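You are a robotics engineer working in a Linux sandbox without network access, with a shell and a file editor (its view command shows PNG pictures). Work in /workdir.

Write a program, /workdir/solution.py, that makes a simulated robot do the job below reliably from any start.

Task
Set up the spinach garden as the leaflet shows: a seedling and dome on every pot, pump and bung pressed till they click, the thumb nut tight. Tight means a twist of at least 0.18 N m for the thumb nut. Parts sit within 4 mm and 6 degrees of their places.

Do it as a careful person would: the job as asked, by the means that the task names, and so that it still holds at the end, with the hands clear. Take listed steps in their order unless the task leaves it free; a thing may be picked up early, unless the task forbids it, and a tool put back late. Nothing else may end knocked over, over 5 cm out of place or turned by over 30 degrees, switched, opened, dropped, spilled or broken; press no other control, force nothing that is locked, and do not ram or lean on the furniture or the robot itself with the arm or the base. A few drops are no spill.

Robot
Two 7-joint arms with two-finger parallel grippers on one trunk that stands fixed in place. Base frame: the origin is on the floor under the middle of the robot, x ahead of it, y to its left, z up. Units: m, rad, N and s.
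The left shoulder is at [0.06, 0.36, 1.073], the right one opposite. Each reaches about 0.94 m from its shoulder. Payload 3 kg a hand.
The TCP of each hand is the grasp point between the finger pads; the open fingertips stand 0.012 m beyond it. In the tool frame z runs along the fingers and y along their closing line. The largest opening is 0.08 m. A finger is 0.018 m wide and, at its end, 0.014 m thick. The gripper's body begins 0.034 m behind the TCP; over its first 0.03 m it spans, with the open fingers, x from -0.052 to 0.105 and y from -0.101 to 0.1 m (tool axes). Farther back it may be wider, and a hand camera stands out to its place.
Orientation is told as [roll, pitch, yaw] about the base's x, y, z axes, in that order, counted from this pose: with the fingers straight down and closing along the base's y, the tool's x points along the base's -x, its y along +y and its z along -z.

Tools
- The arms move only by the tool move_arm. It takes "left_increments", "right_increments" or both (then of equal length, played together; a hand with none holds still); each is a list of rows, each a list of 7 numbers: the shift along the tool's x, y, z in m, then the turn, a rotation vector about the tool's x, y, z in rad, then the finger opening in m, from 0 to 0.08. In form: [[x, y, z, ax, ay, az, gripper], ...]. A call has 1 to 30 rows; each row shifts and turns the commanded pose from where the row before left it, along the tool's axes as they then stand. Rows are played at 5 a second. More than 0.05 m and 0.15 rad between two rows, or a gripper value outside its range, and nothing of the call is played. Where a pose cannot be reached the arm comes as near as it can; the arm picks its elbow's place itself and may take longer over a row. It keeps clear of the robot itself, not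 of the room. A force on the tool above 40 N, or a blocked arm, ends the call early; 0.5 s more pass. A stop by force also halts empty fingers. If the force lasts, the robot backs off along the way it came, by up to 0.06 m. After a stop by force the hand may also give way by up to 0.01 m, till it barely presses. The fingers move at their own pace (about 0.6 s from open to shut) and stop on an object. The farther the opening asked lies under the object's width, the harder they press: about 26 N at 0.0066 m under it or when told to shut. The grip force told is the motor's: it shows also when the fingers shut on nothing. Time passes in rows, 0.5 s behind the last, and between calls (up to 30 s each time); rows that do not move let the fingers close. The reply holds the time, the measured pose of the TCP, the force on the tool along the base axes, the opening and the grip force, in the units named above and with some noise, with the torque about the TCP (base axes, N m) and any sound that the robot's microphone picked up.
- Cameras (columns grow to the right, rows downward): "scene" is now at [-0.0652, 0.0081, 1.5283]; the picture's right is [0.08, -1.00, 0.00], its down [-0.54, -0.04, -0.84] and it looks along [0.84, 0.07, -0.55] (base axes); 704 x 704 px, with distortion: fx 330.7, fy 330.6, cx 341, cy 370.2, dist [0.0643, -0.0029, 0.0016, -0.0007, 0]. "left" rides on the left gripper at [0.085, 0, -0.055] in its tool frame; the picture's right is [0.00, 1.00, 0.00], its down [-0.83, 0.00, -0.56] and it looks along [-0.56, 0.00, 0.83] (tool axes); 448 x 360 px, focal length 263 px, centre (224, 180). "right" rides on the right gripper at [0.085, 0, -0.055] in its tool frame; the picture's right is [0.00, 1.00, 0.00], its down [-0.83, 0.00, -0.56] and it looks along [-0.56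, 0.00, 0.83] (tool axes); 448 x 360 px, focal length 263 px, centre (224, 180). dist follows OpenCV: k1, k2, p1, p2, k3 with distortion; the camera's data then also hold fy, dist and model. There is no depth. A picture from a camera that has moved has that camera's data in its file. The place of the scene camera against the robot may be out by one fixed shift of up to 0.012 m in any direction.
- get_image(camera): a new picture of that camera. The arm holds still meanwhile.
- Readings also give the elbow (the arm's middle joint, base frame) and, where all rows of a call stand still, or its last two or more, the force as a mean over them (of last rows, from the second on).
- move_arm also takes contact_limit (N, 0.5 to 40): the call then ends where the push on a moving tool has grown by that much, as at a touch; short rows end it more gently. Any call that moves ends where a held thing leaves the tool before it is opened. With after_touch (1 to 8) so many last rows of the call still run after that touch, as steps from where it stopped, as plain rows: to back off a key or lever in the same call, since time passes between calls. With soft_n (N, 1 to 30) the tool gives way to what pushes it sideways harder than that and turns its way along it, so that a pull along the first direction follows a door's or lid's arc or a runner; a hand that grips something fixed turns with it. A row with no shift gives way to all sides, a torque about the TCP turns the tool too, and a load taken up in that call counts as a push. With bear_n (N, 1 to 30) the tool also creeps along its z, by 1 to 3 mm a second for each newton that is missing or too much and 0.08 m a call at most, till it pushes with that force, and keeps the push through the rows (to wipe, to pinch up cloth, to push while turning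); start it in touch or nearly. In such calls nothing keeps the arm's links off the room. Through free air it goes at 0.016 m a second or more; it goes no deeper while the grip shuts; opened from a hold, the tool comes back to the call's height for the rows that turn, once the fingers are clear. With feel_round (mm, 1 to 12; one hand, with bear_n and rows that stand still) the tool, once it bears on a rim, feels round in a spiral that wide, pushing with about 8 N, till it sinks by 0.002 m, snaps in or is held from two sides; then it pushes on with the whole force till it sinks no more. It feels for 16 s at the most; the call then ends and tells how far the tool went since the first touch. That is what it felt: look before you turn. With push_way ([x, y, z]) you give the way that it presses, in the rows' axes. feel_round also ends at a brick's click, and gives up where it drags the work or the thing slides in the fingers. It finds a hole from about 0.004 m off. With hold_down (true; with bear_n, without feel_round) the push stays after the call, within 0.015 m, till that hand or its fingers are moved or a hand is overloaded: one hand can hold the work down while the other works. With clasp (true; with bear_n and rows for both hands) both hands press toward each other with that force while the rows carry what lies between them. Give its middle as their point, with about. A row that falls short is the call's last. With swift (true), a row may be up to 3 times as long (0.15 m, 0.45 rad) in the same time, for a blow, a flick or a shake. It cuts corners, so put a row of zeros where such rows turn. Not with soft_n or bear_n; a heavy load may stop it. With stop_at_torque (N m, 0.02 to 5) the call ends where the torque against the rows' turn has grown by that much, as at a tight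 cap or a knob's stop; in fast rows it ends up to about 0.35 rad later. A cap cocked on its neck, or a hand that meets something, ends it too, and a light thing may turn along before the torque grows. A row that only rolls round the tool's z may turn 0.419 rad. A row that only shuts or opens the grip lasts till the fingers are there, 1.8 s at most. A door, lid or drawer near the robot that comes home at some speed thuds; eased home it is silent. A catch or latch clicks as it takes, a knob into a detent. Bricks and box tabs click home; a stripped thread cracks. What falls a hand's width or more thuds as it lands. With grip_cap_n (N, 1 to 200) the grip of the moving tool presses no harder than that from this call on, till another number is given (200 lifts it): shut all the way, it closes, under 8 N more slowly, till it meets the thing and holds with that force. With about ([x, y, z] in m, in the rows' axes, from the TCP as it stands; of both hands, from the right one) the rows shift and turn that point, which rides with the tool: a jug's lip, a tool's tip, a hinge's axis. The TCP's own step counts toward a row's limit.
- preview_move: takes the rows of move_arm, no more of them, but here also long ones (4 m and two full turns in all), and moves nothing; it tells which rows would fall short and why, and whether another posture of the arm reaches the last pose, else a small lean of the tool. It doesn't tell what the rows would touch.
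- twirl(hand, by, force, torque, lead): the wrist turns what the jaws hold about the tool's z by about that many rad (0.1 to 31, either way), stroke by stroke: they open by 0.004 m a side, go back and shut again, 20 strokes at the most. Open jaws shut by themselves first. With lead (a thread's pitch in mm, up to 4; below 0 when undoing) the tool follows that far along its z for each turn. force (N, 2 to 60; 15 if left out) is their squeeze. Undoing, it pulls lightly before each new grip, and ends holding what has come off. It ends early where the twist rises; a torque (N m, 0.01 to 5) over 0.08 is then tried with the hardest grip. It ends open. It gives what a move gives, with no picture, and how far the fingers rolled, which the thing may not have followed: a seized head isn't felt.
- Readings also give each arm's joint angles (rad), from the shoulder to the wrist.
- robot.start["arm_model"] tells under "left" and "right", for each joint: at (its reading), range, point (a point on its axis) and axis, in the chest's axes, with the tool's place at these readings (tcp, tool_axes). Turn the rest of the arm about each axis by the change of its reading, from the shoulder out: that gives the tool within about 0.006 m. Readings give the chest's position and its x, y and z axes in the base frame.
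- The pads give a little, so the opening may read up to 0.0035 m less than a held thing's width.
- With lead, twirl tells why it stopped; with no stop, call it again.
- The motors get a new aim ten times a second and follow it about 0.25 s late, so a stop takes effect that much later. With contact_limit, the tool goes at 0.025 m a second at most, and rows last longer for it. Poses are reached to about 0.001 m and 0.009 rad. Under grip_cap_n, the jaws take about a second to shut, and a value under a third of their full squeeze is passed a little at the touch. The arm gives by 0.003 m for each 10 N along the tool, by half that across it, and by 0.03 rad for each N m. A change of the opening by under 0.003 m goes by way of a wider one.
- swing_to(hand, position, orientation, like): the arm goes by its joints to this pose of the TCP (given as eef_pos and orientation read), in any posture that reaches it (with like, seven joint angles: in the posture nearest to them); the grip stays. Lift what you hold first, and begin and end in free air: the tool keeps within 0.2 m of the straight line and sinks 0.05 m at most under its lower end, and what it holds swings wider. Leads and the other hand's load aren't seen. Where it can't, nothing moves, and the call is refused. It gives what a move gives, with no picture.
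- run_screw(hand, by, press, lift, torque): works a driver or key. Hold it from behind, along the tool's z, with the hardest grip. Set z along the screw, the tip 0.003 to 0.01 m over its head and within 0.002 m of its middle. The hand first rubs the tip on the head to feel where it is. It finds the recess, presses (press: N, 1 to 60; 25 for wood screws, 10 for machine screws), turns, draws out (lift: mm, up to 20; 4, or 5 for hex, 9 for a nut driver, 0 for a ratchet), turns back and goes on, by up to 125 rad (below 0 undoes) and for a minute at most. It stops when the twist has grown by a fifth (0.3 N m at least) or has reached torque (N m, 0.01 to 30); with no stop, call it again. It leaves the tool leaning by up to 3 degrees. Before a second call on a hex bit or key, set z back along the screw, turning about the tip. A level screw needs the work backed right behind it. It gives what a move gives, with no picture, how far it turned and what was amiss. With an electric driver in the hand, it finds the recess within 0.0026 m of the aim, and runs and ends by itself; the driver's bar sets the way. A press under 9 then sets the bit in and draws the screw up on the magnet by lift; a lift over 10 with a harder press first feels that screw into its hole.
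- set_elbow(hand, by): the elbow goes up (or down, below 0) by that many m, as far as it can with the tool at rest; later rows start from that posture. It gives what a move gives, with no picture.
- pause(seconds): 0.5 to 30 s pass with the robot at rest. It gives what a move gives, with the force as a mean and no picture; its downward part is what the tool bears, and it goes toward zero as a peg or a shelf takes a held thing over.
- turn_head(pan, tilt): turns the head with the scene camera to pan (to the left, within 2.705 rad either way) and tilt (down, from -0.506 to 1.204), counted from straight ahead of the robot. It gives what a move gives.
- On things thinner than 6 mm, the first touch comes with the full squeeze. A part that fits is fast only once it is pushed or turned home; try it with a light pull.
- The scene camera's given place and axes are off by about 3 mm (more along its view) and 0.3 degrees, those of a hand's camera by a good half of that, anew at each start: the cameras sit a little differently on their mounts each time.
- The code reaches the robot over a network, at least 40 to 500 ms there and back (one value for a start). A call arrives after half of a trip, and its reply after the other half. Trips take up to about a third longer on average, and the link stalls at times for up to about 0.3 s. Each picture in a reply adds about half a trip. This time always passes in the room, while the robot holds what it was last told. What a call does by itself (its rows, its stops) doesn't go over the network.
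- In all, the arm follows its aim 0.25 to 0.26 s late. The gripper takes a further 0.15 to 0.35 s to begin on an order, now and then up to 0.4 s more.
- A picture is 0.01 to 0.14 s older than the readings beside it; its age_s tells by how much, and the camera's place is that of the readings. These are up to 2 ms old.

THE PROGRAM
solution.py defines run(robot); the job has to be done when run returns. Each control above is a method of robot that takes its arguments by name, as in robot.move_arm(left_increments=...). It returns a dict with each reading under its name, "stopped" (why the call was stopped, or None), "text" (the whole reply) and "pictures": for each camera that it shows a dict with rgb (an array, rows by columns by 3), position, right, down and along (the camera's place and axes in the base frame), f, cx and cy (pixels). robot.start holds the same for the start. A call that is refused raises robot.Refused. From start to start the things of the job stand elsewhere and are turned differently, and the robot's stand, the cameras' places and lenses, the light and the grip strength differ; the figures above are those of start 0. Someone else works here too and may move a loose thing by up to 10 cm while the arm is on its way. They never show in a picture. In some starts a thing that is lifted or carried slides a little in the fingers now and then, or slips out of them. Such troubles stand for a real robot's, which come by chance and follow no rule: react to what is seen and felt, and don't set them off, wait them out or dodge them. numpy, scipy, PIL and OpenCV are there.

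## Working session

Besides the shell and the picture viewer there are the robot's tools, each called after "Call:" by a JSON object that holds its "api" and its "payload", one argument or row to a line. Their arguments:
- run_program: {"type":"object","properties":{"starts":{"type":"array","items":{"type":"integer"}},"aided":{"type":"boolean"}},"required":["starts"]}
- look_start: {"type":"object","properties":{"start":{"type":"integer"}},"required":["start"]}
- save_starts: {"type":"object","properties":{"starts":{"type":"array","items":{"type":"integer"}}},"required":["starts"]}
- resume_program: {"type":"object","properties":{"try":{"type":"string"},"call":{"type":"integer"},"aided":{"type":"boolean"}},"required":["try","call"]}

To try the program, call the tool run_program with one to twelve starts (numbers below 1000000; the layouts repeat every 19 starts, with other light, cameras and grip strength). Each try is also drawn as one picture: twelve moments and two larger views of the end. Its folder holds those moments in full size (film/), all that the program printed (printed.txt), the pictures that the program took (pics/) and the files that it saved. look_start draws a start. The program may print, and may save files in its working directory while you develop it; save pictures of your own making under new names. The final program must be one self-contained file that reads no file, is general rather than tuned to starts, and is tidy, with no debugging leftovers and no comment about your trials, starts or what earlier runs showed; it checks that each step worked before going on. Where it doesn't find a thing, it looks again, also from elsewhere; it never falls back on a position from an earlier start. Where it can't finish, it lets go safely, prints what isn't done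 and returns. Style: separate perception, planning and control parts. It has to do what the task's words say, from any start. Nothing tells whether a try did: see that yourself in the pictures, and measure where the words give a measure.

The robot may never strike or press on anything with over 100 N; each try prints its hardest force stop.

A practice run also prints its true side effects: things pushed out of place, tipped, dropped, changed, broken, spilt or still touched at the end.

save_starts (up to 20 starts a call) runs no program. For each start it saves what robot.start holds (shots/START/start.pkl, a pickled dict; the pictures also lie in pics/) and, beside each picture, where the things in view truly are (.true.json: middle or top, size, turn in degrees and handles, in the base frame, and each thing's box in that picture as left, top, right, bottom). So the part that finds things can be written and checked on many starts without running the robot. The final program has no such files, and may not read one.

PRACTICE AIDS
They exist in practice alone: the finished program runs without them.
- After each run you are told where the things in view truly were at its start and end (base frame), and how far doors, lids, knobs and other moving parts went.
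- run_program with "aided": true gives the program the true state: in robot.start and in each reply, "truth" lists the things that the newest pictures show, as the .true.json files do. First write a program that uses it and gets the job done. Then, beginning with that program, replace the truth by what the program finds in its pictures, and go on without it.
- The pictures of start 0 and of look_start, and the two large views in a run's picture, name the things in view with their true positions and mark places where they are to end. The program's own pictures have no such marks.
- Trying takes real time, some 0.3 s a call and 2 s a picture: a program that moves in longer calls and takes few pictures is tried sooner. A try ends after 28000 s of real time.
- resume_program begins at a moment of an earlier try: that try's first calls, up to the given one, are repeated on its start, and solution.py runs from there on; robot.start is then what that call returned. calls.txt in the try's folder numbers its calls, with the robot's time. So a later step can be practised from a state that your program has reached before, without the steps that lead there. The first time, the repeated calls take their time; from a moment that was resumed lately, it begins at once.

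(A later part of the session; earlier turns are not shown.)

```bash
cd /workdir && cat src/d_planning.py src/e_arm.py
```

```text
# =============================================================================
# Planning
# =============================================================================

TABLE = 0.74
SHOULDERS = {"left": np.array([0.06, 0.36, 1.073]), "right": np.array([0.06, -0.36, 1.073])}
EASY_STRETCH, FULL_STRETCH = 0.70, 0.715
TIP = 12 * MM           # from the TCP to the fingertips
TOPPLED = 0.7           # tilt beyond which a part lies
RIGHTING_LEAN = 0.75    # of the tool against a part that is being stood up


def stretch(side, tool):
    """How far the wrist is from the shoulder when the tool has this pose."""
    to_shoulder = SHOULDERS[side] - tool @ (0, 0, -0.207)
    across = to_shoulder - (to_shoulder @ tool.R[:, 2]) * tool.R[:, 2]
    return float(np.linalg.norm(to_shoulder - 0.088 * across / np.linalg.norm(across)))


def overturns_wrist(side, tool):
    x, y, _ = tool.p - SHOULDERS[side]
    return not -2.0 < (heading(tool) - np.arctan2(y, x)) * (1 if side == "right" else -1) < 3.45


def lean_to_reach(side, point, yaw, least=0.0, most=0.5):
    """The smallest lean ahead with which the arm reaches a point at ease."""
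    for lean in np.arange(least, most, 0.025):
        if stretch(side, tool_pose(point, yaw, lean)) <= EASY_STRETCH:
            return float(lean)
    return most


def viewpoint(side, target, distance, yaw=0.0, lean=0.0):
    """Tool pose from which the hand camera has a point in its middle; leaning more if reach asks for it."""
    while True:
        camera = tool_pose((0, 0, 0), yaw, lean) @ CAMERA
        tool = tool_pose(np.asarray(target) - distance * camera.R[:, 2] - camera.p, yaw, lean)
        if yaw != 0 or lean > 0.5 or stretch(side, tool) <= EASY_STRETCH:
            return tool
        lean += 0.05


class Relief:
    """Heights of the table and of all that stands on it, on a grid."""

    CORNER, CELL, CELLS = np.array([0.4, -0.7]), 2 * MM, np.array([350, 700])

    def __init__(self, things):
        self.exact = np.full(self.CELLS, TABLE)
        for shape, pose in things:
            points = pose @ shape.skin(1.4 * MM if shape.radius < 0.2 else 1.9 * MM)
            np.maximum.at(self.exact, self.cells(points), points[:, 2])
        self.padded = cv2.dilate(self.exact, np.ones((5, 5)))

    def cells(self, points):
        index = np.clip(((points[..., :2] - self.CORNER) / self.CELL).astype(int), 0, self.CELLS - 1)
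        return index[..., 0], index[..., 1]

    def depths(self, points, padded=False):
        """How far each point lies under the surface; `padded` makes all things 4 mm wider each side."""
        return (self.padded if padded else self.exact)[self.cells(points)] - points[..., 2]

    def crowding(self, tool, opening):
        """How much of the hand would meet something at this pose, and how much would come close."""
        points = tool @ hand_shape(opening).skin(4 * MM)
        return [int((self.depths(points, padded) > 0).sum()) for padded in (False, True)]

    def rest(self, shape, pose, shifts=np.zeros((1, 3))):
        """The level shifts of a part, each with the rise or drop that sets it down on the surface."""
        points = pose @ shape.skin(shape.radius / 12)
        points = points[points[:, 2] <= np.median(points[:, 2])]
        points = points[:: max(1, len(points) // 150)]
        return np.c_[shifts[:, :2], self.depths(points + shifts[:, None] * (1, 1, 0)).max(1)]


def plan_way(start, goal, body, relief):
    """A low way up, across and down for a hand's points: straight, or drawn back from what stands in between."""
    ways = []
    for back in (0.0, 0.08, 0.16):
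        ends = [pose.moved(x=-np.clip(pose.p[0] - 0.56, 0, back)) for pose in (start, goal)]
        if abs(heading(goal) - heading(start)) > 2.4:
            ends.insert(1, tool_pose((ends[0].p + ends[1].p) / 2, (heading(goal) + heading(start)) / 2))
        corners = [start, *ends, goal] if back else ends
        poses = [between(a, b, share) for a, b in zip(corners, corners[1:])
                 for share in np.linspace(0, 1, 2 + int(apart(a, b) / 0.015 + turn_between(a, b) / 0.12))]
        needed = max(relief.depths(pose.at_height(0) @ body, padded=True).max() for pose in poses) + 0.015
        height = max(needed, start.p[2], goal.p[2])
        ways.append((height + 0.2 * back, [pose.at_height(height) for pose in corners]))
    return min(ways, key=lambda way: way[0])[1]


ANY_TURN = sorted(np.arange(-15, 17) * np.pi / 16, key=abs)
QUARTER_TURNS, HALF_TURNS, NO_TURN = [0.0, -QUARTER, QUARTER, np.pi], [0.0, np.pi], [0.0]


class Handling:
    """How a kind of part is held and set in. Lengths are given in mm.

    point: where the TCP goes, in the part's frame; width: the part's width there;
    yaw, lean: of the tool against the part; top: height that open fingers must clear;
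    entry: how far over its seat the part first meets the rim of its place;
    hover: how far over its seat it is carried; play: how far off it may be and still go in;
    grips, seats: the turns of the part after which it can be held, and set in, the same way;
    squeeze: the most that the fingers may press on it, in N.
    """

    def __init__(self, side, point, width, yaw, lean, top, entry, hover, play, grips=ANY_TURN, seats=ANY_TURN, squeeze=200):
        self.side, self.yaw, self.lean, self.squeeze = side, yaw, lean, squeeze
        self.point, self.width, self.top = np.array(point) * MM, width * MM, top * MM
        self.entry, self.hover, self.play = entry * MM, hover * MM, play * MM
        self.grips, self.seats = grips, seats
        self.opening = self.width + 14 * MM


HANDLING = {
    PUMP: Handling("right", (0, 0, 43.5), 9.8, 0, 0, 44, 8, 85, 1.2, seats=HALF_TURNS),
    DECK: Handling("left", (*DECK_HANDLE, 22), 11.4, -QUARTER, 0, 28, 10, 30, 1.0, HALF_TURNS, NO_TURN),
    STICK: Handling("right", (0, 0, 64.5), 18.4, 0, 0.15, 66, 50.5, 80, 0.9),
    BUNG: Handling("right", (0, 0, 22), 33.4, 0, 0, 19, 8, 30, 0.9),
    POT: Handling("right", (0, 0, 49.3), 34.4, QUARTER, 0, 45, 32, 58, 2.0),
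    SEEDLING: Handling("right", (0, 0, 55.5), 24, QUARTER, 0, 70, 42, 62, 2.0, squeeze=12),
    DOME: Handling("right", (0, 0, 40), 44.2, QUARTER, 0, 50, 10, 48, 1.2, squeeze=10),
    POST: Handling("right", (0, 0, 174), 17.5, 0, 0.3, 205, 50, 95, 0.9, QUARTER_TURNS, QUARTER_TURNS),
    LAMP: Handling("left", (46, 0, 16), 32.1, 0, 0.1, 18, 16.5, 45, 1.2, NO_TURN, NO_TURN),
    NUT: Handling("right", (0, 0, 17), 28.8, 0, 0, 16, 11, 45, 1.0),
}

# Heights of the seats in the tank's frame, in mm.
PUMP_SEAT, DECK_SEAT, POST_SEAT = 8, LEDGE_HEIGHT, 26
BUNG_SEAT, STICK_SEAT, POT_SEAT = DECK_TOP - 7.8, DECK_TOP - 50.5, DECK_TOP - 32.2
SEEDLING_SEAT, DOME_SEAT, LAMP_SEAT = POT_SEAT + 3, POT_SEAT + 35.1, POST_SEAT + 175.4
NUT_SEAT = LAMP_SEAT + 18


class Step:
    """One part of the leaflet: its shape, which one of its kind, and its seat in the tank's frame."""

    def __init__(self, shape, place, height, number=0):
        self.shape, self.number, self.handling = shape, number, HANDLING[shape]
        self.seat = upright(place[0] * MM, place[1] * MM, height * MM)
        self.name = shape.name + (f" {number + 1}" if len(TRAY_PLACES.get(shape, ())) > 1 else "")


def leaflet_steps():
    steps = [Step(PUMP, CRADLE, PUMP_SEAT), Step(DECK, (0, 0), DECK_SEAT),
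             Step(STICK, STICK_HOLE, STICK_SEAT), Step(BUNG, BUNG_HOLE, BUNG_SEAT)]
    for shape, height in ((POT, POT_SEAT), (SEEDLING, SEEDLING_SEAT), (DOME, DOME_SEAT)):
        steps += [Step(shape, hole, height, number) for number, hole in enumerate(POT_HOLES)]
    return steps + [Step(POST, SOCKET, POST_SEAT), Step(LAMP, (SOCKET[0] - LAMP_HOLE[0], 0), LAMP_SEAT),
                    Step(NUT, SOCKET, NUT_SEAT)]


class Layout:
    """Where everything is thought to be: loose parts in the base frame, fitted ones on their seats."""

    def __init__(self, steps, tank, tray, deck):
        self.tank, self.tray, self.mat = tank, tray, deck
        self.loose = {step: self.home(step) for step in steps}
        self.fitted = []

    def home(self, step):
        """Where the kit has a part laid out."""
        if step.shape is DECK:
            return self.mat
        if step.shape is LAMP:
            return (self.mat @ upright(0.152)).at_height(TABLE + LAMP_LEVEL)
        return self.tray @ upright(*np.array(TRAY_PLACES[step.shape][step.number]) * MM)

    def has(self, shape):
        return any(step.shape is shape for step in self.fitted)

    def tank_shape(self):
        return GARDEN if self.has(DECK) else TANK

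    def parts(self, but=None):
        """Shapes and poses of the loose parts, and of those fitted to the tank with its deck."""
        placed = {**self.loose, **{step: self.tank @ step.seat for step in self.fitted if step.shape is not DECK}}
        return [(step.shape, pose) for step, pose in placed.items() if step is not but]

    def things(self, but=None):
        return self.parts(but) + [(self.tank_shape(), self.tank), (BARE_TRAY, self.tray)]

    def relief(self, but=None, others=()):
        return Relief([*self.things(but), (MAT, self.mat), *others])

    def spare_places(self, step):
        """Level places where a part might be set down, its own first."""
        if step.shape in (DECK, LAMP):
            return [self.home(step)]
        homes = [self.tray @ upright(x * MM, y * MM) for shape in (POT, DOME, PUMP, NUT, BUNG) for x, y in TRAY_PLACES[shape]]
        behind = [self.tank @ upright(x, y) for x in (0.15, 0.19, 0.23) for y in (-0.07, -0.03)]
        return sorted(homes, key=lambda place: apart(place, self.home(step))) + behind

    def work_place(self):
        """Where the tank is worked on: square, between tray and mat, and within reach of both hands."""
        tray_edge, mat_edge = (self.tray @ (0.03, 0.137, 0))[1], (self.mat @ (-0.05, -0.135, 0))[1]
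        y = min((tray_edge + mat_edge) / 2, tray_edge + 0.150)
        return upright(self.tray.p[0] + 0.03, y, TABLE, (self.tray.yaw + self.mat.yaw) / 4)

    def parking(self, side):
        """Where a hand waits, clear of the other one; from there the right camera sees the tank."""
        if side == "left":
            return tool_pose((self.mat.p[0] - 0.05, self.mat.p[1] + 0.06, TABLE + 0.25))
        return tool_pose((self.tank.p[0] + 0.03, self.tank.p[1] - 0.27, TABLE + 0.29), QUARTER)


def awkwardness(how, tools, relief):
    """What speaks against each of some tool poses, the weightiest first: that the arm cannot take it, things in
    the way, and, for all but the first and natural one, things close by."""
    costs = [[overturns_wrist(how.side, tool) or stretch(how.side, tool) > FULL_STRETCH, *relief.crowding(tool, how.opening)]
             for tool in tools]
    costs[0][-1] = 0
    return costs


def standing_grasps(how, part):
    point, slant = part @ how.point, part.R @ rotation(z=-part.yaw)
    for turn in how.grips:
        yaw = wrap(part.yaw + how.yaw + turn)
        lean = lean_to_reach(how.side, point, yaw, how.lean, 0.45) if abs(yaw) < 0.8 else 0.0
        yield Pose(point, slant @ tool_pose(point, yaw, lean).R)


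def lying_grasps(how, part, ground):
    """Grasps of a toppled part: slanting from its top end, so that it can be stood up, else from above."""
    point, axis = part @ (how.point + (0, 0, MM)), part.R[:, 2]
    toward = np.arctan2(axis[1], axis[0])
    for yaw, lean in ((toward, RIGHTING_LEAN - part.tilt), (toward, 0.0), (toward + np.pi, 0.0)):
        lowest = ground + TIP * np.cos(lean) + 9 * MM * abs(np.sin(lean)) + 2 * MM
        yield tool_pose((*point[:2], max(point[2], lowest)), yaw, lean)


def plan_grasp(step, part, relief, failed=()):
    """Tool pose that takes hold of a part from a side that is free, and unlike those that failed; None if out of reach."""
    how = step.handling
    if part.tilt < TOPPLED:
        choices = list(standing_grasps(how, part))
    else:
        choices = list(lying_grasps(how, part, (part @ step.shape.hull)[:, 2].min()))
    costs = awkwardness(how, choices, relief)
    for cost, tool in zip(costs, choices):
        cost.insert(1, sum(turn_between(tool, other) < 0.3 for other in failed))
    return None if min(costs)[0] else choices[costs.index(min(costs))]


def headroom(step, part):
    """How far the open fingers must rise from their grasp to be clear of a part."""
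    return step.handling.top + TIP - step.handling.point[2] + 0.03 * np.sin(part.tilt)


def squared_grip(step, tool, part):
    """The part's pose in the tool frame once the pads have centred and squared it."""
    how, grip = step.handling, tool.inverse() @ part
    if how.grips is ANY_TURN:
        across = (0, 1, 0) - grip.R[1, 2] * grip.R[:, 2]
    else:
        across = max((grip.R @ rotation(z=how.yaw + turn) @ (0, 1, 0) for turn in how.grips), key=lambda axis: axis[1])
    R = rotation(*np.cross(across, (0, 1, 0))) @ grip.R
    return Pose((grip @ how.point) * (1, 0, 1) - R @ how.point, R)


def plan_seating(how, seat, grip, relief):
    """A seat's pose, turned so that the hand that holds the part has room and reach; and whether it has."""
    choices = [seat @ upright(yaw=turn) for turn in how.seats]
    costs = awkwardness(how, [choice @ grip.inverse() for choice in choices], relief)
    return choices[costs.index(min(costs))], not any(min(costs)[:2])


def plan_setting_down(step, grip, attitude, layout):
    """Where a held part can be set down for a better grip: standing if that can be done, else lying as it was
    taken, with its top toward the robot."""
    how, relief = step.handling, layout.relief(but=step)
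    axis = attitude[:, 2]
    turned = rotation(z=np.pi - np.arctan2(axis[1], axis[0])) @ attitude
    for lying in (False, True):
        for spot in layout.spare_places(step):
            if lying:
                place = Pose(spot.p + (how.point[2] / 2, 0, 0), turned)
                place = place.at_height(place.p[2] + spot.p[2] - (place @ step.shape.hull)[:, 2].min())
            else:
                place = spot
            if step.shape not in (DECK, LAMP) and relief.depths(place @ step.shape.hull, padded=True).max() > MM:
                continue
            turns = [0.0, -0.4, -0.8] if lying else NO_TURN if step.shape in (DECK, LAMP) else ANY_TURN
            choices = [Pose(place.p, rotation(z=turn) @ place.R) for turn in turns]
            for choice, cost in zip(choices, awkwardness(how, [choice @ grip.inverse() for choice in choices], relief)):
                if not any(cost):
                    again = plan_grasp(step, choice, relief)
                    if again and not any(awkwardness(how, [again], relief)[0]) and not (lying and again.R[2, 2] < -0.99):
                        return choice
    raise Trouble("there is no room to set it down")


def next_offset(misses, play):
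    """Where a hole most likely is, from where it was thought to be, given the offsets at which it was missed."""
    steps = np.arange(-12, 13) * play / 3
    grid = np.array([(x, y) for x in steps for y in steps])
    chance = (1 + (grid ** 2).sum(1) / (1.5 * play) ** 2) ** -2.0
    for miss in misses:
        chance[np.linalg.norm(grid - miss, axis=1) < play] *= 0.1
    within = np.linalg.norm(grid[:, None] - grid, axis=2) < 0.8 * play
    return grid[np.argmax(within @ chance)]
# =============================================================================
# Control: one arm
# =============================================================================

def rows_between(start, goal, opening, step):
    """Rows of move_arm for a straight way from one tool pose to another."""
    shift, turn = goal.p - start.p, rotation_vector(start.R.T @ goal.R)
    count = int(max(1, np.ceil(np.linalg.norm(shift) / step), np.ceil(np.linalg.norm(turn) / 0.14)))
    return [[*map(float, (start.R @ rotation(*(turn * k / count))).T @ shift / count),
             *map(float, turn / count), float(opening)] for k in range(count)]


class Arm:
    """An arm with its gripper and its hand camera.

    Rows count from the commanded pose, round which the joints stick and slip. So that pose is
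    kept as `aim`, and only drawn a little toward each reading.
    """

    def __init__(self, robot, side):
        self.robot, self.side = robot, side
        self.opening = WIDE_OPEN
        self.mount = Pose()
        self.clicked = False
        self.held_width = None
        self.note(robot.start)
        self.aim = self.pose

    def note(self, reply):
        def read(name):
            return reply[f"{self.side}_{name}"]

        self.pose = Pose(read("eef_pos"), Rotation.from_euler("xyz", read("orientation")).as_matrix() @ FINGERS_DOWN)
        self.width, self.twist = read("gripper_width"), -float(self.pose.R[:, 2] @ read("moment"))
        self.stopped = reply.get("stopped")
        for sound in re.findall("snap|click|pop", str(reply.get("heard"))):
            self.clicked = sound != "pop"

    def play(self, rows, trim=0.0, **options):
        """Plays rows till one is stopped; `trim` is how far the aim is then drawn toward the reading."""
        for first in range(0, len(rows), 30):
            batch = rows[first:first + 30]
            self.note(self.robot.move_arm(**{f"{self.side}_increments": batch}, **options))
            for row in batch:
                self.aim = self.aim @ Pose(row[:3], rotation(*row[3:6]))
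            if self.stopped or np.linalg.norm(self.pose.p - self.aim.p) > 0.008:
                self.aim = self.pose
            if self.held_width and (self.width < 0.25 * self.held_width or "left the" in str(self.stopped)):
                self.held_width = None
                raise Trouble("it slipped out of the fingers")
            if self.stopped:
                return
        error = np.r_[self.pose.p - self.aim.p, rotation_vector(self.pose.R @ self.aim.R.T)]
        self.aim = self.aim.nudged(trim * error, Pose(self.aim.p))

    def still(self, count):
        return [[0.0] * 6 + [float(self.opening)]] * count

    def move(self, *goals, opening=None, step=0.04, rest=0):
        """Goes through free air by way of the given poses."""
        if opening is not None:
            self.opening = opening
        at, rows = self.aim, []
        for goal in goals:
            at, rows = goal, rows + rows_between(at, goal, self.opening, step)
        self.play(rows + self.still(rest), trim=0.12)
        if self.stopped or np.linalg.norm(self.pose.p - goals[-1].p) > 0.008:
            raise Trouble(f"the {self.side} arm did not get where it was sent ({self.stopped or 'out of reach'})")

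    def rise(self, height, step=0.02):
        self.move(self.aim.at_height(height), step=step)

    def descend(self, *legs, limit=3.0):
        """Goes straight down leg by leg, each a height and a row length; True if it touched something."""
        at, rows = self.aim, []
        for height, step in legs:
            if height < at.p[2]:
                rows += rows_between(at, at.at_height(height), self.opening, step)
                at = at.at_height(height)
        self.stopped = None
        self.play(rows, trim=0.3, contact_limit=limit)
        if self.stopped:
            self.aim = at.at_height(self.pose.p[2])
        return bool(self.stopped)

    def roll(self, angle, step, lead=0.0, **options):
        """Turns clockwise about the fingers' axis, following a thread of this pitch."""
        count = int(np.ceil(abs(angle) / step))
        row = [0.0, 0.0, float(lead * angle / count / (2 * np.pi)), 0.0, 0.0, float(angle / count), float(self.opening)]
        self.play([row] * count + self.still(2), **options)

    def set_fingers(self, opening, squeeze=200):
        self.opening, self.held_width = opening, None
        self.play(self.still(1), grip_cap_n=squeeze)

    def grasp(self, width, squeeze=200):
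        """Shuts the fingers on a thing of this width."""
        self.set_fingers(0.0, squeeze)
        if not -5 * MM < self.width - width < 2.5 * MM:
            raise Trouble("the fingers did not close on it")
        self.held_width = self.width

    def look(self):
        return View(self.robot.get_image(camera=self.side)["pictures"][self.side], self.width, self.mount)
```

```bash
cd /workdir && cat src/f_job.py
```

```text
# =============================================================================
# Control: the job
# =============================================================================

ATTEMPTS = 8
NUT_PITCH, NUT_TWIST = 1 * MM, 0.26
NUT_STROKE = (2.2, -1.3)    # headings between which the hand turns the nut


class Job:
    """The steps of the work, each with its checks."""

    def __init__(self, robot):
        self.robot = robot
        self.arms = {side: Arm(robot, side) for side in SHOULDERS}
        self.steps = leaflet_steps()
        self.layout = None
        self.begin(None)

    def begin(self, step):
        self.step = step            # the step in hand
        self.grip = None            # pose of the held part in the tool frame
        self.imprint = None         # how it looked there
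        self.failed = []            # grasps of it that did not work
        self.overviews = []         # views in which it was found after it had gone astray
        self.mistaken = []          # poses at which it turned out not to be
        self.last_held = None       # where the hand was when something last went wrong

    # --- Moving about ---

    def surroundings(self, arm):
        """Relief of all that an arm has to keep clear of, the other hand included."""
        others = [(hand_shape(WIDE_OPEN), other.pose) for other in self.arms.values() if other is not arm]
        return self.layout.relief(self.step if arm.held_width else None, others)

    def travel(self, arm, goal, opening=None):
        """Goes up, across and down to a pose, clear of all that is known; by feel where it gets narrow."""
        span = self.step.handling.opening if arm.held_width else opening or arm.opening
        body, relief = hand_shape(span).skin(4 * MM), self.surroundings(arm)
        if arm.held_width:
            body = np.vstack([body, self.grip @ self.step.shape.skin(4 * MM)])
        way = plan_way(arm.aim, goal, body, relief)
        try:
            if way[-1].p[2] > goal.p[2] + 0.01 and relief.crowding(goal, span)[0]:
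                arm.move(*way, opening=opening, rest=1)
                if arm.descend((goal.p[2], 5 * MM)):
                    raise Trouble("the hand met something")
                arm.play(arm.still(2))
            else:
                arm.move(*way, goal, opening=opening, rest=2)
        except Trouble:
            self.failed += [goal] * (not self.grip)
            raise

    def park(self, arm):
        self.travel(arm, self.layout.parking(arm.side), WIDE_OPEN)

    # --- Finding things ---

    def find_base(self, arm, shape, guess, turn):
        """Pose of the tank, the tray or the deck at the start; if it is not plain, from other viewpoints too."""
        view = View(self.robot.start["pictures"][arm.side], arm.width, arm.mount)
        for offset in (0.0, 0.1, -0.1, None):
            found = search(view, shape, guess, 0.18, turn)
            if found and found[0].merit > SURE:
                return found[0].pose
            if offset is not None:
                arm.move(tool_pose((0.58, guess.p[1] + offset, TABLE + 0.33)), rest=2)
                view = arm.look()
        raise Trouble(f"the {shape.name} is not to be seen")

    def survey(self):
        """Finds the tank, the tray and the deck."""
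        for side, arm in self.arms.items():
            arm.mount = mount_from_fingers(self.robot.start["pictures"][side], arm.width) or Pose()
        self.layout = Layout(self.steps,
                             self.find_base(self.arms["left"], TANK, upright(0.8, 0, TABLE), 0.6),
                             self.find_base(self.arms["right"], TRAY, upright(0.66, -0.3, TABLE + TRAY_LEVEL), 0.3),
                             self.find_base(self.arms["left"], DECK, upright(0.72, 0.3, TABLE + DECK_LEVEL), 0.35))

    def overview(self, arm, middle, yaw):
        """A view from high up, or None if the arm cannot get there."""
        tool = viewpoint(arm.side, (*middle[:2], TABLE + 0.02 + 0.06 * self.layout.has(POST)), 0.36, yaw)
        if overturns_wrist(arm.side, tool) or stretch(arm.side, tool) > FULL_STRETCH or any(self.surroundings(arm).crowding(tool, WIDE_OPEN)):
            return None
        self.travel(arm, tool, WIDE_OPEN)
        return arm.look()

    def hunt(self, step):
        """Looks from several sides for a part that is not where it was thought to be, standing or fallen."""
        arm, layout, shape = self.arms[step.handling.side], self.layout, step.shape
        last, relief, covers = layout.loose[step], layout.relief(but=step), layout.things(but=step)
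        self.mistaken += [last] * bool(self.overviews)

        def credible(pose):
            return (all(np.linalg.norm(pose @ shape.middle - other @ shape.middle) > 0.005 for other in self.mistaken)
                    and plan_grasp(step, pose, relief) is not None)

        middles = [(last.p + (self.last_held or last).p) / 2, layout.tank.p, layout.home(step).p]
        views, poses = [], []
        for middle, yaw in itertools.product(middles, (0.0, QUARTER, -1.2)):
            view = self.overview(arm, middle, yaw)
            if view is None:
                continue
            views.insert(0, view)
            for attitude, turn in attitudes(shape, False) + attitudes(shape, True) * (len(views) > 1):
                guess = Pose(middle, rotation(z=layout.home(step).yaw) @ attitude).at_height(TABLE + 0.02)
                found = search(view, shape, guess, 0.18, turn, covers, relief)
                poses += [sighting.pose for sighting in found if sighting.match > 0.3]
                if found and found[0].merit > 0.8:
                    break
            found = sorted((fit_fallen(views, shape, pose, covers) for pose in poses), key=lambda sighting: -sighting.merit)
            found = [sighting for sighting in found[:10] if credible(sighting.pose)]
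            poses = [sighting.pose for sighting in found]
            if found and found[0].merit > (0.85, 0.7, SURE)[min(len(views), 3) - 1]:
                layout.loose[step], self.overviews = poses[0], views
                return
        raise Trouble("it is nowhere to be seen")

    def update_tank(self, view, covers=(), doubt=0.0):
        """Finds the tank anew; returns how far it was off. A change within the view's doubt is not believed."""
        layout = self.layout
        before, shape, covers = layout.tank, layout.tank_shape(), layout.parts(but=self.step) + list(covers)
        seen = locate(view, shape, before, covers, plain=1.0)
        if seen.match < 0.7:
            seen = max([seen] + search(view, shape, before, 0.12, 0.6), key=lambda sighting: sighting.merit)
        if seen.match < SURE:
            raise Trouble("the tank is not to be seen")
        change = apart(before, seen.pose) + 0.1 * abs(seen.pose.yaw - before.yaw)
        if change > doubt:
            layout.tank = seen.pose
        return change

    # --- The tank ---

    def pull_tank(self):
        """Draws the tank within reach, with the open fingers behind its front wall."""
        arm, layout = self.arms["left"], self.layout

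        def hook(tank, x, z):
            return tool_pose(tank @ (x, 0, z), tank.yaw, lean)

        goal = layout.work_place()
        for _ in range(4):
            lean = lean_to_reach("left", layout.tank @ (-0.04, 0, 0.07), layout.tank.yaw)
            arm.move(hook(layout.tank, -0.04, 0.125), opening=WIDE_OPEN)
            if self.update_tank(arm.look()) < 0.005:
                break
        start = layout.tank
        arm.move(hook(start, -0.04, 0.095))
        if arm.descend((TABLE + 0.068, 0.004)):
            raise Trouble("the fingers met something over the tank")
        way = [upright(*(start.p + share * (goal.p - start.p)), start.yaw + turn * wrap(goal.yaw - start.yaw))
               for share, turn in ((0, 0), (0.5, 0.8), (1, 1))]
        arm.move(*[hook(tank, -0.054, 0.068) for tank in way], step=0.012)
        arm.move(hook(goal, -0.04, 0.068), hook(goal, -0.04, 0.125), viewpoint("left", goal @ (0, 0, 0.076), 0.24))
        layout.tank = goal
        self.update_tank(arm.look())
        self.park(arm)

    # --- Picking up and setting down ---

    def approach(self, step):
        """Brings the open fingers over a loose part; returns the grasp, planned on a picture from there."""
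        how, layout = step.handling, self.layout
        arm, relief, covers = self.arms[how.side], layout.relief(but=step), layout.things(but=step)
        for _ in range(6):
            part = layout.loose[step]
            planned = plan_grasp(step, part, relief, self.failed)
            if planned is None:
                raise Trouble("it is out of reach")
            hover = planned.moved(z=max(headroom(step, part), 0.045 + TIP - how.point[2]) + 0.02)
            self.travel(arm, hover, WIDE_OPEN if step.shape in (DECK, LAMP) else how.opening)
            view = arm.look()
            seen = locate(view, step.shape, part, covers)
            if self.overviews:
                freely = fit_fallen([view, *self.overviews], step.shape, part, covers)
                seen = seen if seen.match > max(freely.match, 0.8) or seen.match < 0.35 else freely
            if seen.match < SURE:
                self.hunt(step)
                continue
            layout.loose[step] = seen.pose
            grasp = plan_grasp(step, seen.pose, relief, self.failed)
            if grasp and apart(grasp, hover) < 0.012 and turn_between(grasp, hover) < 0.15:
                return grasp
        raise Trouble("it could not be found for sure")

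    def take_hold(self, step):
        how = step.handling
        arm, self.grip = self.arms[how.side], None
        grasp = self.approach(step)
        part, self.overviews = self.layout.loose[step], []
        arm.move(grasp.moved(z=headroom(step, part) + 0.008), opening=how.opening, step=0.02)
        if arm.descend((grasp.p[2], 0.004)) and arm.pose.p[2] > grasp.p[2] + 0.002:
            self.failed.append(grasp)
            raise Trouble("the fingers met something beside it")
        for _ in range(3):
            if arm.pose.p[2] < grasp.p[2] - 0.9 * MM:
                arm.rise(arm.aim.p[2] + MM)
        arm.grasp(how.width, how.squeeze)
        self.grip = squared_grip(step, arm.pose, part)
        self.imprint = Imprint(arm.look(), step.shape, self.grip, self.layout.things(but=step))

    def check_grip(self, arm, view):
        """Follows a part that has slid in the fingers; True if it has."""
        narrower = arm.width < arm.held_width - 2.5 * MM
        if self.imprint.holds(view) and not narrower:
            return False
        grip = slid_grip(view, self.step.shape, self.grip)
        if grip is None and narrower:
            raise Trouble("it has slid in the fingers")
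        if grip is not None:
            self.grip, self.imprint, arm.held_width = grip, Imprint(view, self.step.shape, grip), arm.width
        return grip is not None

    def holding(self, place, height):
        """Tool pose that holds the part a height over a place."""
        return place.moved(z=height) @ self.grip.inverse()

    def release(self, step, place):
        """Opens the fingers and draws back."""
        arm = self.arms[step.handling.side]
        arm.set_fingers(step.handling.opening)
        self.layout.loose[step], self.last_held = place, None
        arm.rise(arm.aim.p[2] + headroom(step, place) + 0.03)

    def set_down(self, step):
        """Puts the held part on a free place, from where it can be taken with a better grip."""
        arm = self.arms[step.handling.side]
        place = plan_setting_down(step, self.grip, self.layout.loose[step].R, self.layout)
        self.travel(arm, self.holding(place, 0.045 if step.shape is POST else 0.025))
        floor = self.holding(place, 0).p[2]
        if not arm.descend((floor + 0.012, 3 * MM), (floor - 0.008, MM), limit=2):
            raise Trouble("it did not touch down")
        self.failed = []
        self.release(step, place)

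    # --- Setting in ---

    def find_lamp(self, view, covers=()):
        """Sighting of the lamp on the post, where it has some play."""
        tank = self.layout.tank
        pivot = tank @ self.steps[-1].seat
        guess = (tank @ self.steps[-2].seat).nudged(np.array([-0.002, 0, 0, 0, -0.025, 0]), pivot)
        return fit(view, LAMP, guess, ON_TENON, pivot, covers, reaches=(8, 5, 3, 2, 1.5))

    def pot_offset(self, view, step, held):
        """How far the pot under a seedling or dome stands off the middle of its hole."""
        pot = next(other for other in self.steps if other.shape is POT and other.number == step.number)
        seat = self.layout.tank @ pot.seat
        seen = fit(view, POT, seat, covers=self.layout.things(but=pot) + held)
        return seen.pose.p - seat.p if seen.match > SURE and apart(seen.pose, seat) < 3 * MM else np.zeros(3)

    def seating(self, step):
        """The seat, turned to suit the grip, and whether the hand has room and reach there."""
        return plan_seating(step.handling, self.layout.tank @ step.seat, self.grip, self.layout.relief(but=step))

    def carry(self, step):
        """Brings the held part over its seat, and returns the seat as seen from there."""
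        how = step.handling
        arm = self.arms[how.side]
        for _ in range(5):
            seat = self.seating(step)[0]
            self.travel(arm, self.holding(seat, how.hover))
            view = arm.look()
            if self.check_grip(arm, view):
                continue
            held = [(step.shape, view.tool @ self.grip)]
            if step.shape is NUT:
                lamp = self.find_lamp(view, held)
                if lamp.match > 0.4:
                    return Pose(lamp.pose @ (*np.array(LAMP_HOLE) * MM, 0), seat.R).at_height(seat.p[2])
            tank_view, doubt = (self.arms["right"].look(), 0.004) if how.side == "left" else (view, 0.0)
            if self.update_tank(tank_view, held, doubt) < 0.005:
                seat = self.seating(step)[0]
                return seat.moved(*self.pot_offset(view, step, held)) if step.shape in (SEEDLING, DOME) else seat
        raise Trouble("it does not come to rest over its place")

    def press_home(self, step, floor):
        """Lowers the held part till it touches, and presses on where that is due; True if it is home."""
        how = step.handling
        arm, clicks = self.arms[how.side], step.shape in (PUMP, BUNG)
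        touched = arm.descend((floor + how.entry + 0.003, 3 * MM), (floor + how.entry - 0.003, MM),
                              (floor + 0.003, 3 * MM), (floor - 0.005, MM))
        print("gap", step.name, round((arm.pose.p[2] - floor) * 1000, 1))
        entered = 2 * MM < arm.pose.p[2] - floor < how.entry - 2.5 * MM and step.shape is not NUT
        if not arm.clicked if clicks else entered:
            touched = arm.descend((floor - 0.010, MM), limit=15 if clicks else 5)
            print("pressed", step.name, round((arm.pose.p[2] - floor) * 1000, 1))
        return arm.clicked if clicks else touched and arm.pose.p[2] - floor < (8 * MM if step.shape is NUT else 2.5 * MM)

    def insert(self, step, seat):
        """Lowers the held part into its place, trying round about if it lands on the rim."""
        how = step.handling
        arm, misses, bias = self.arms[how.side], [], np.zeros(2)
        for _ in range(14):
            wanted = next_offset(misses, how.play)
            seated = self.holding(seat.moved(*(wanted - bias)), 0)
            arm.move(seated.moved(z=how.entry + 0.012), step=0.02)
            if self.press_home(step, seated.p[2]):
                return
            missed = (arm.pose @ self.grip.p - seat.p)[:2]
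            print("missed", np.round(missed * 1000, 1), np.round(wanted * 1000, 1))
            bias += 0.6 * (missed - wanted)
            arm.rise(seated.p[2] + how.entry + 0.012)
            misses = [] if self.check_grip(arm, arm.look()) else misses + [missed]
        raise Trouble("it does not go in")

    def tighten(self, step, seat):
        """Screws the nut down stroke by stroke till it is tight, then squares the lamp that has turned with it."""
        arm, (first, last) = self.arms["right"], NUT_STROKE
        axis = (seat.p + (self.layout.tank @ step.seat).p) / 2 + (0, 0, step.handling.point[2])
        gap = (arm.pose @ self.grip.p)[2] - seat.p[2]
        for _ in range(22):
            free = True
            while (left := heading(arm.pose) - last) > 0.1:
                angle = left if free else 0.08
                arm.roll(angle, 0.15 if free else 0.04, NUT_PITCH, **({"stop_at_torque": 0.1} if free else {}))
                free = free and not arm.stopped
                if arm.twist > NUT_TWIST:
                    twist = arm.twist
                    arm.play(arm.still(2))
                    if twist + arm.twist > 2 * NUT_TWIST:
                        print("tight", round(gap * 1000, 1), round(twist, 2), round(arm.twist, 2))
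                        self.square_lamp(arm)
                        return
            arm.set_fingers(step.handling.opening)
            gap = max(0.0, gap - NUT_PITCH * (first - last) / (2 * np.pi))
            arm.roll(heading(arm.pose) - first, 0.4)
            arm.move(tool_pose(axis + (0, 0, gap), first), rest=2)
            arm.grasp(step.handling.width)
        raise Trouble("it does not get tight")

    def square_lamp(self, arm):
        arm.roll(-0.04, 0.02)
        view = arm.look()
        lamp = self.find_lamp(view, [(NUT, upright(*(view.tool.p - (0, 0, 0.017))))])
        if lamp.match > SURE:
            arm.roll(np.clip(lamp.pose.yaw - self.layout.tank.yaw, -0.04, -0.001), 0.02)

    def let_go(self, step, seat):
        """Lets go of a part in its seat, and looks whether it sits."""
        how, layout = step.handling, self.layout
        arm = self.arms[how.side]
        self.release(step, seat)
        if step.shape is PUMP:
            self.park(arm)
        view = arm.look()
        seen = self.find_lamp(view) if step.shape is LAMP else fit(view, step.shape, seat, covers=layout.things(but=step))
        if seen.match < 0.5 or apart(seen.pose, seat) > 0.005:
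            raise Trouble("it does not sit in its place")
        print("seen", step.name, np.round((seen.pose.p - seat.p) * 1000, 1), round(np.degrees(seen.pose.tilt), 1), round(seen.match, 2))
        if step.shape in (PUMP, BUNG) and not arm.clicked:
            raise Trouble("it came loose again")
        del layout.loose[step]
        layout.fitted.append(step)
        if how.side == "left" or step.shape in (POST, NUT):
            self.park(arm)

    def fit_part(self, step):
        """Takes a part from wherever it is to its seat; False if it first had to be set down for a better grip."""
        how, layout = step.handling, self.layout
        arm = self.arms[how.side]
        self.take_hold(step)
        part, seat = layout.loose[step], layout.tank @ step.seat
        if apart(part, seat) < 4 * MM and part.tilt < 0.06 and part.p[2] < seat.p[2] + how.entry:
            seat = part.at_height(seat.p[2])
            home = step.shape is NUT or self.press_home(step, self.holding(seat, 0).p[2])
        else:
            home = False
        if not home:
            arm.rise(arm.aim.p[2] + 0.04, step=0.01)
            if arm.width < arm.held_width - 2.5 * MM:
                arm.descend((arm.aim.p[2] - 0.042, 2 * MM), limit=2)
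                self.release(step, part)
                raise Trouble("it slid in the fingers as it was lifted")
            if not self.seating(step)[1] or (part.tilt > 0.03 and step.shape in (DECK, LAMP)):
                self.set_down(step)
                return False
            seat = self.carry(step)
            self.insert(step, seat)
        if step.shape is NUT:
            self.tighten(step, seat)
        self.let_go(step, seat)
        return True

    def recover(self, step):
        """Frees the hand after a trouble."""
        arm = self.arms[step.handling.side]
        self.last_held = arm.pose
        if arm.held_width:
            arm.rise(arm.aim.p[2] + 0.02)
            self.set_down(step)
            return
        try:
            arm.move(arm.aim.at_height(max(arm.aim.p[2] + 0.03, TABLE + 0.16)), opening=step.handling.opening)
        except Trouble:
            self.park(arm)

    def complete(self, step):
        """Fits a part, starting anew when something goes wrong."""
        self.begin(step)
        self.arms[step.handling.side].clicked, last = False, None
        for _ in range(ATTEMPTS):
            try:
                if last:
                    self.recover(step)
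                last = None
                if self.fit_part(step):
                    return
            except Trouble as trouble:
                print("TROUBLE", step.name, trouble)
                last = trouble
        raise last or Trouble("no grip of it suits its place")

    def work(self):
        self.survey()
        self.pull_tank()
        for step in self.steps:
            self.complete(step)


def run(robot):
    Job(robot).work()
```

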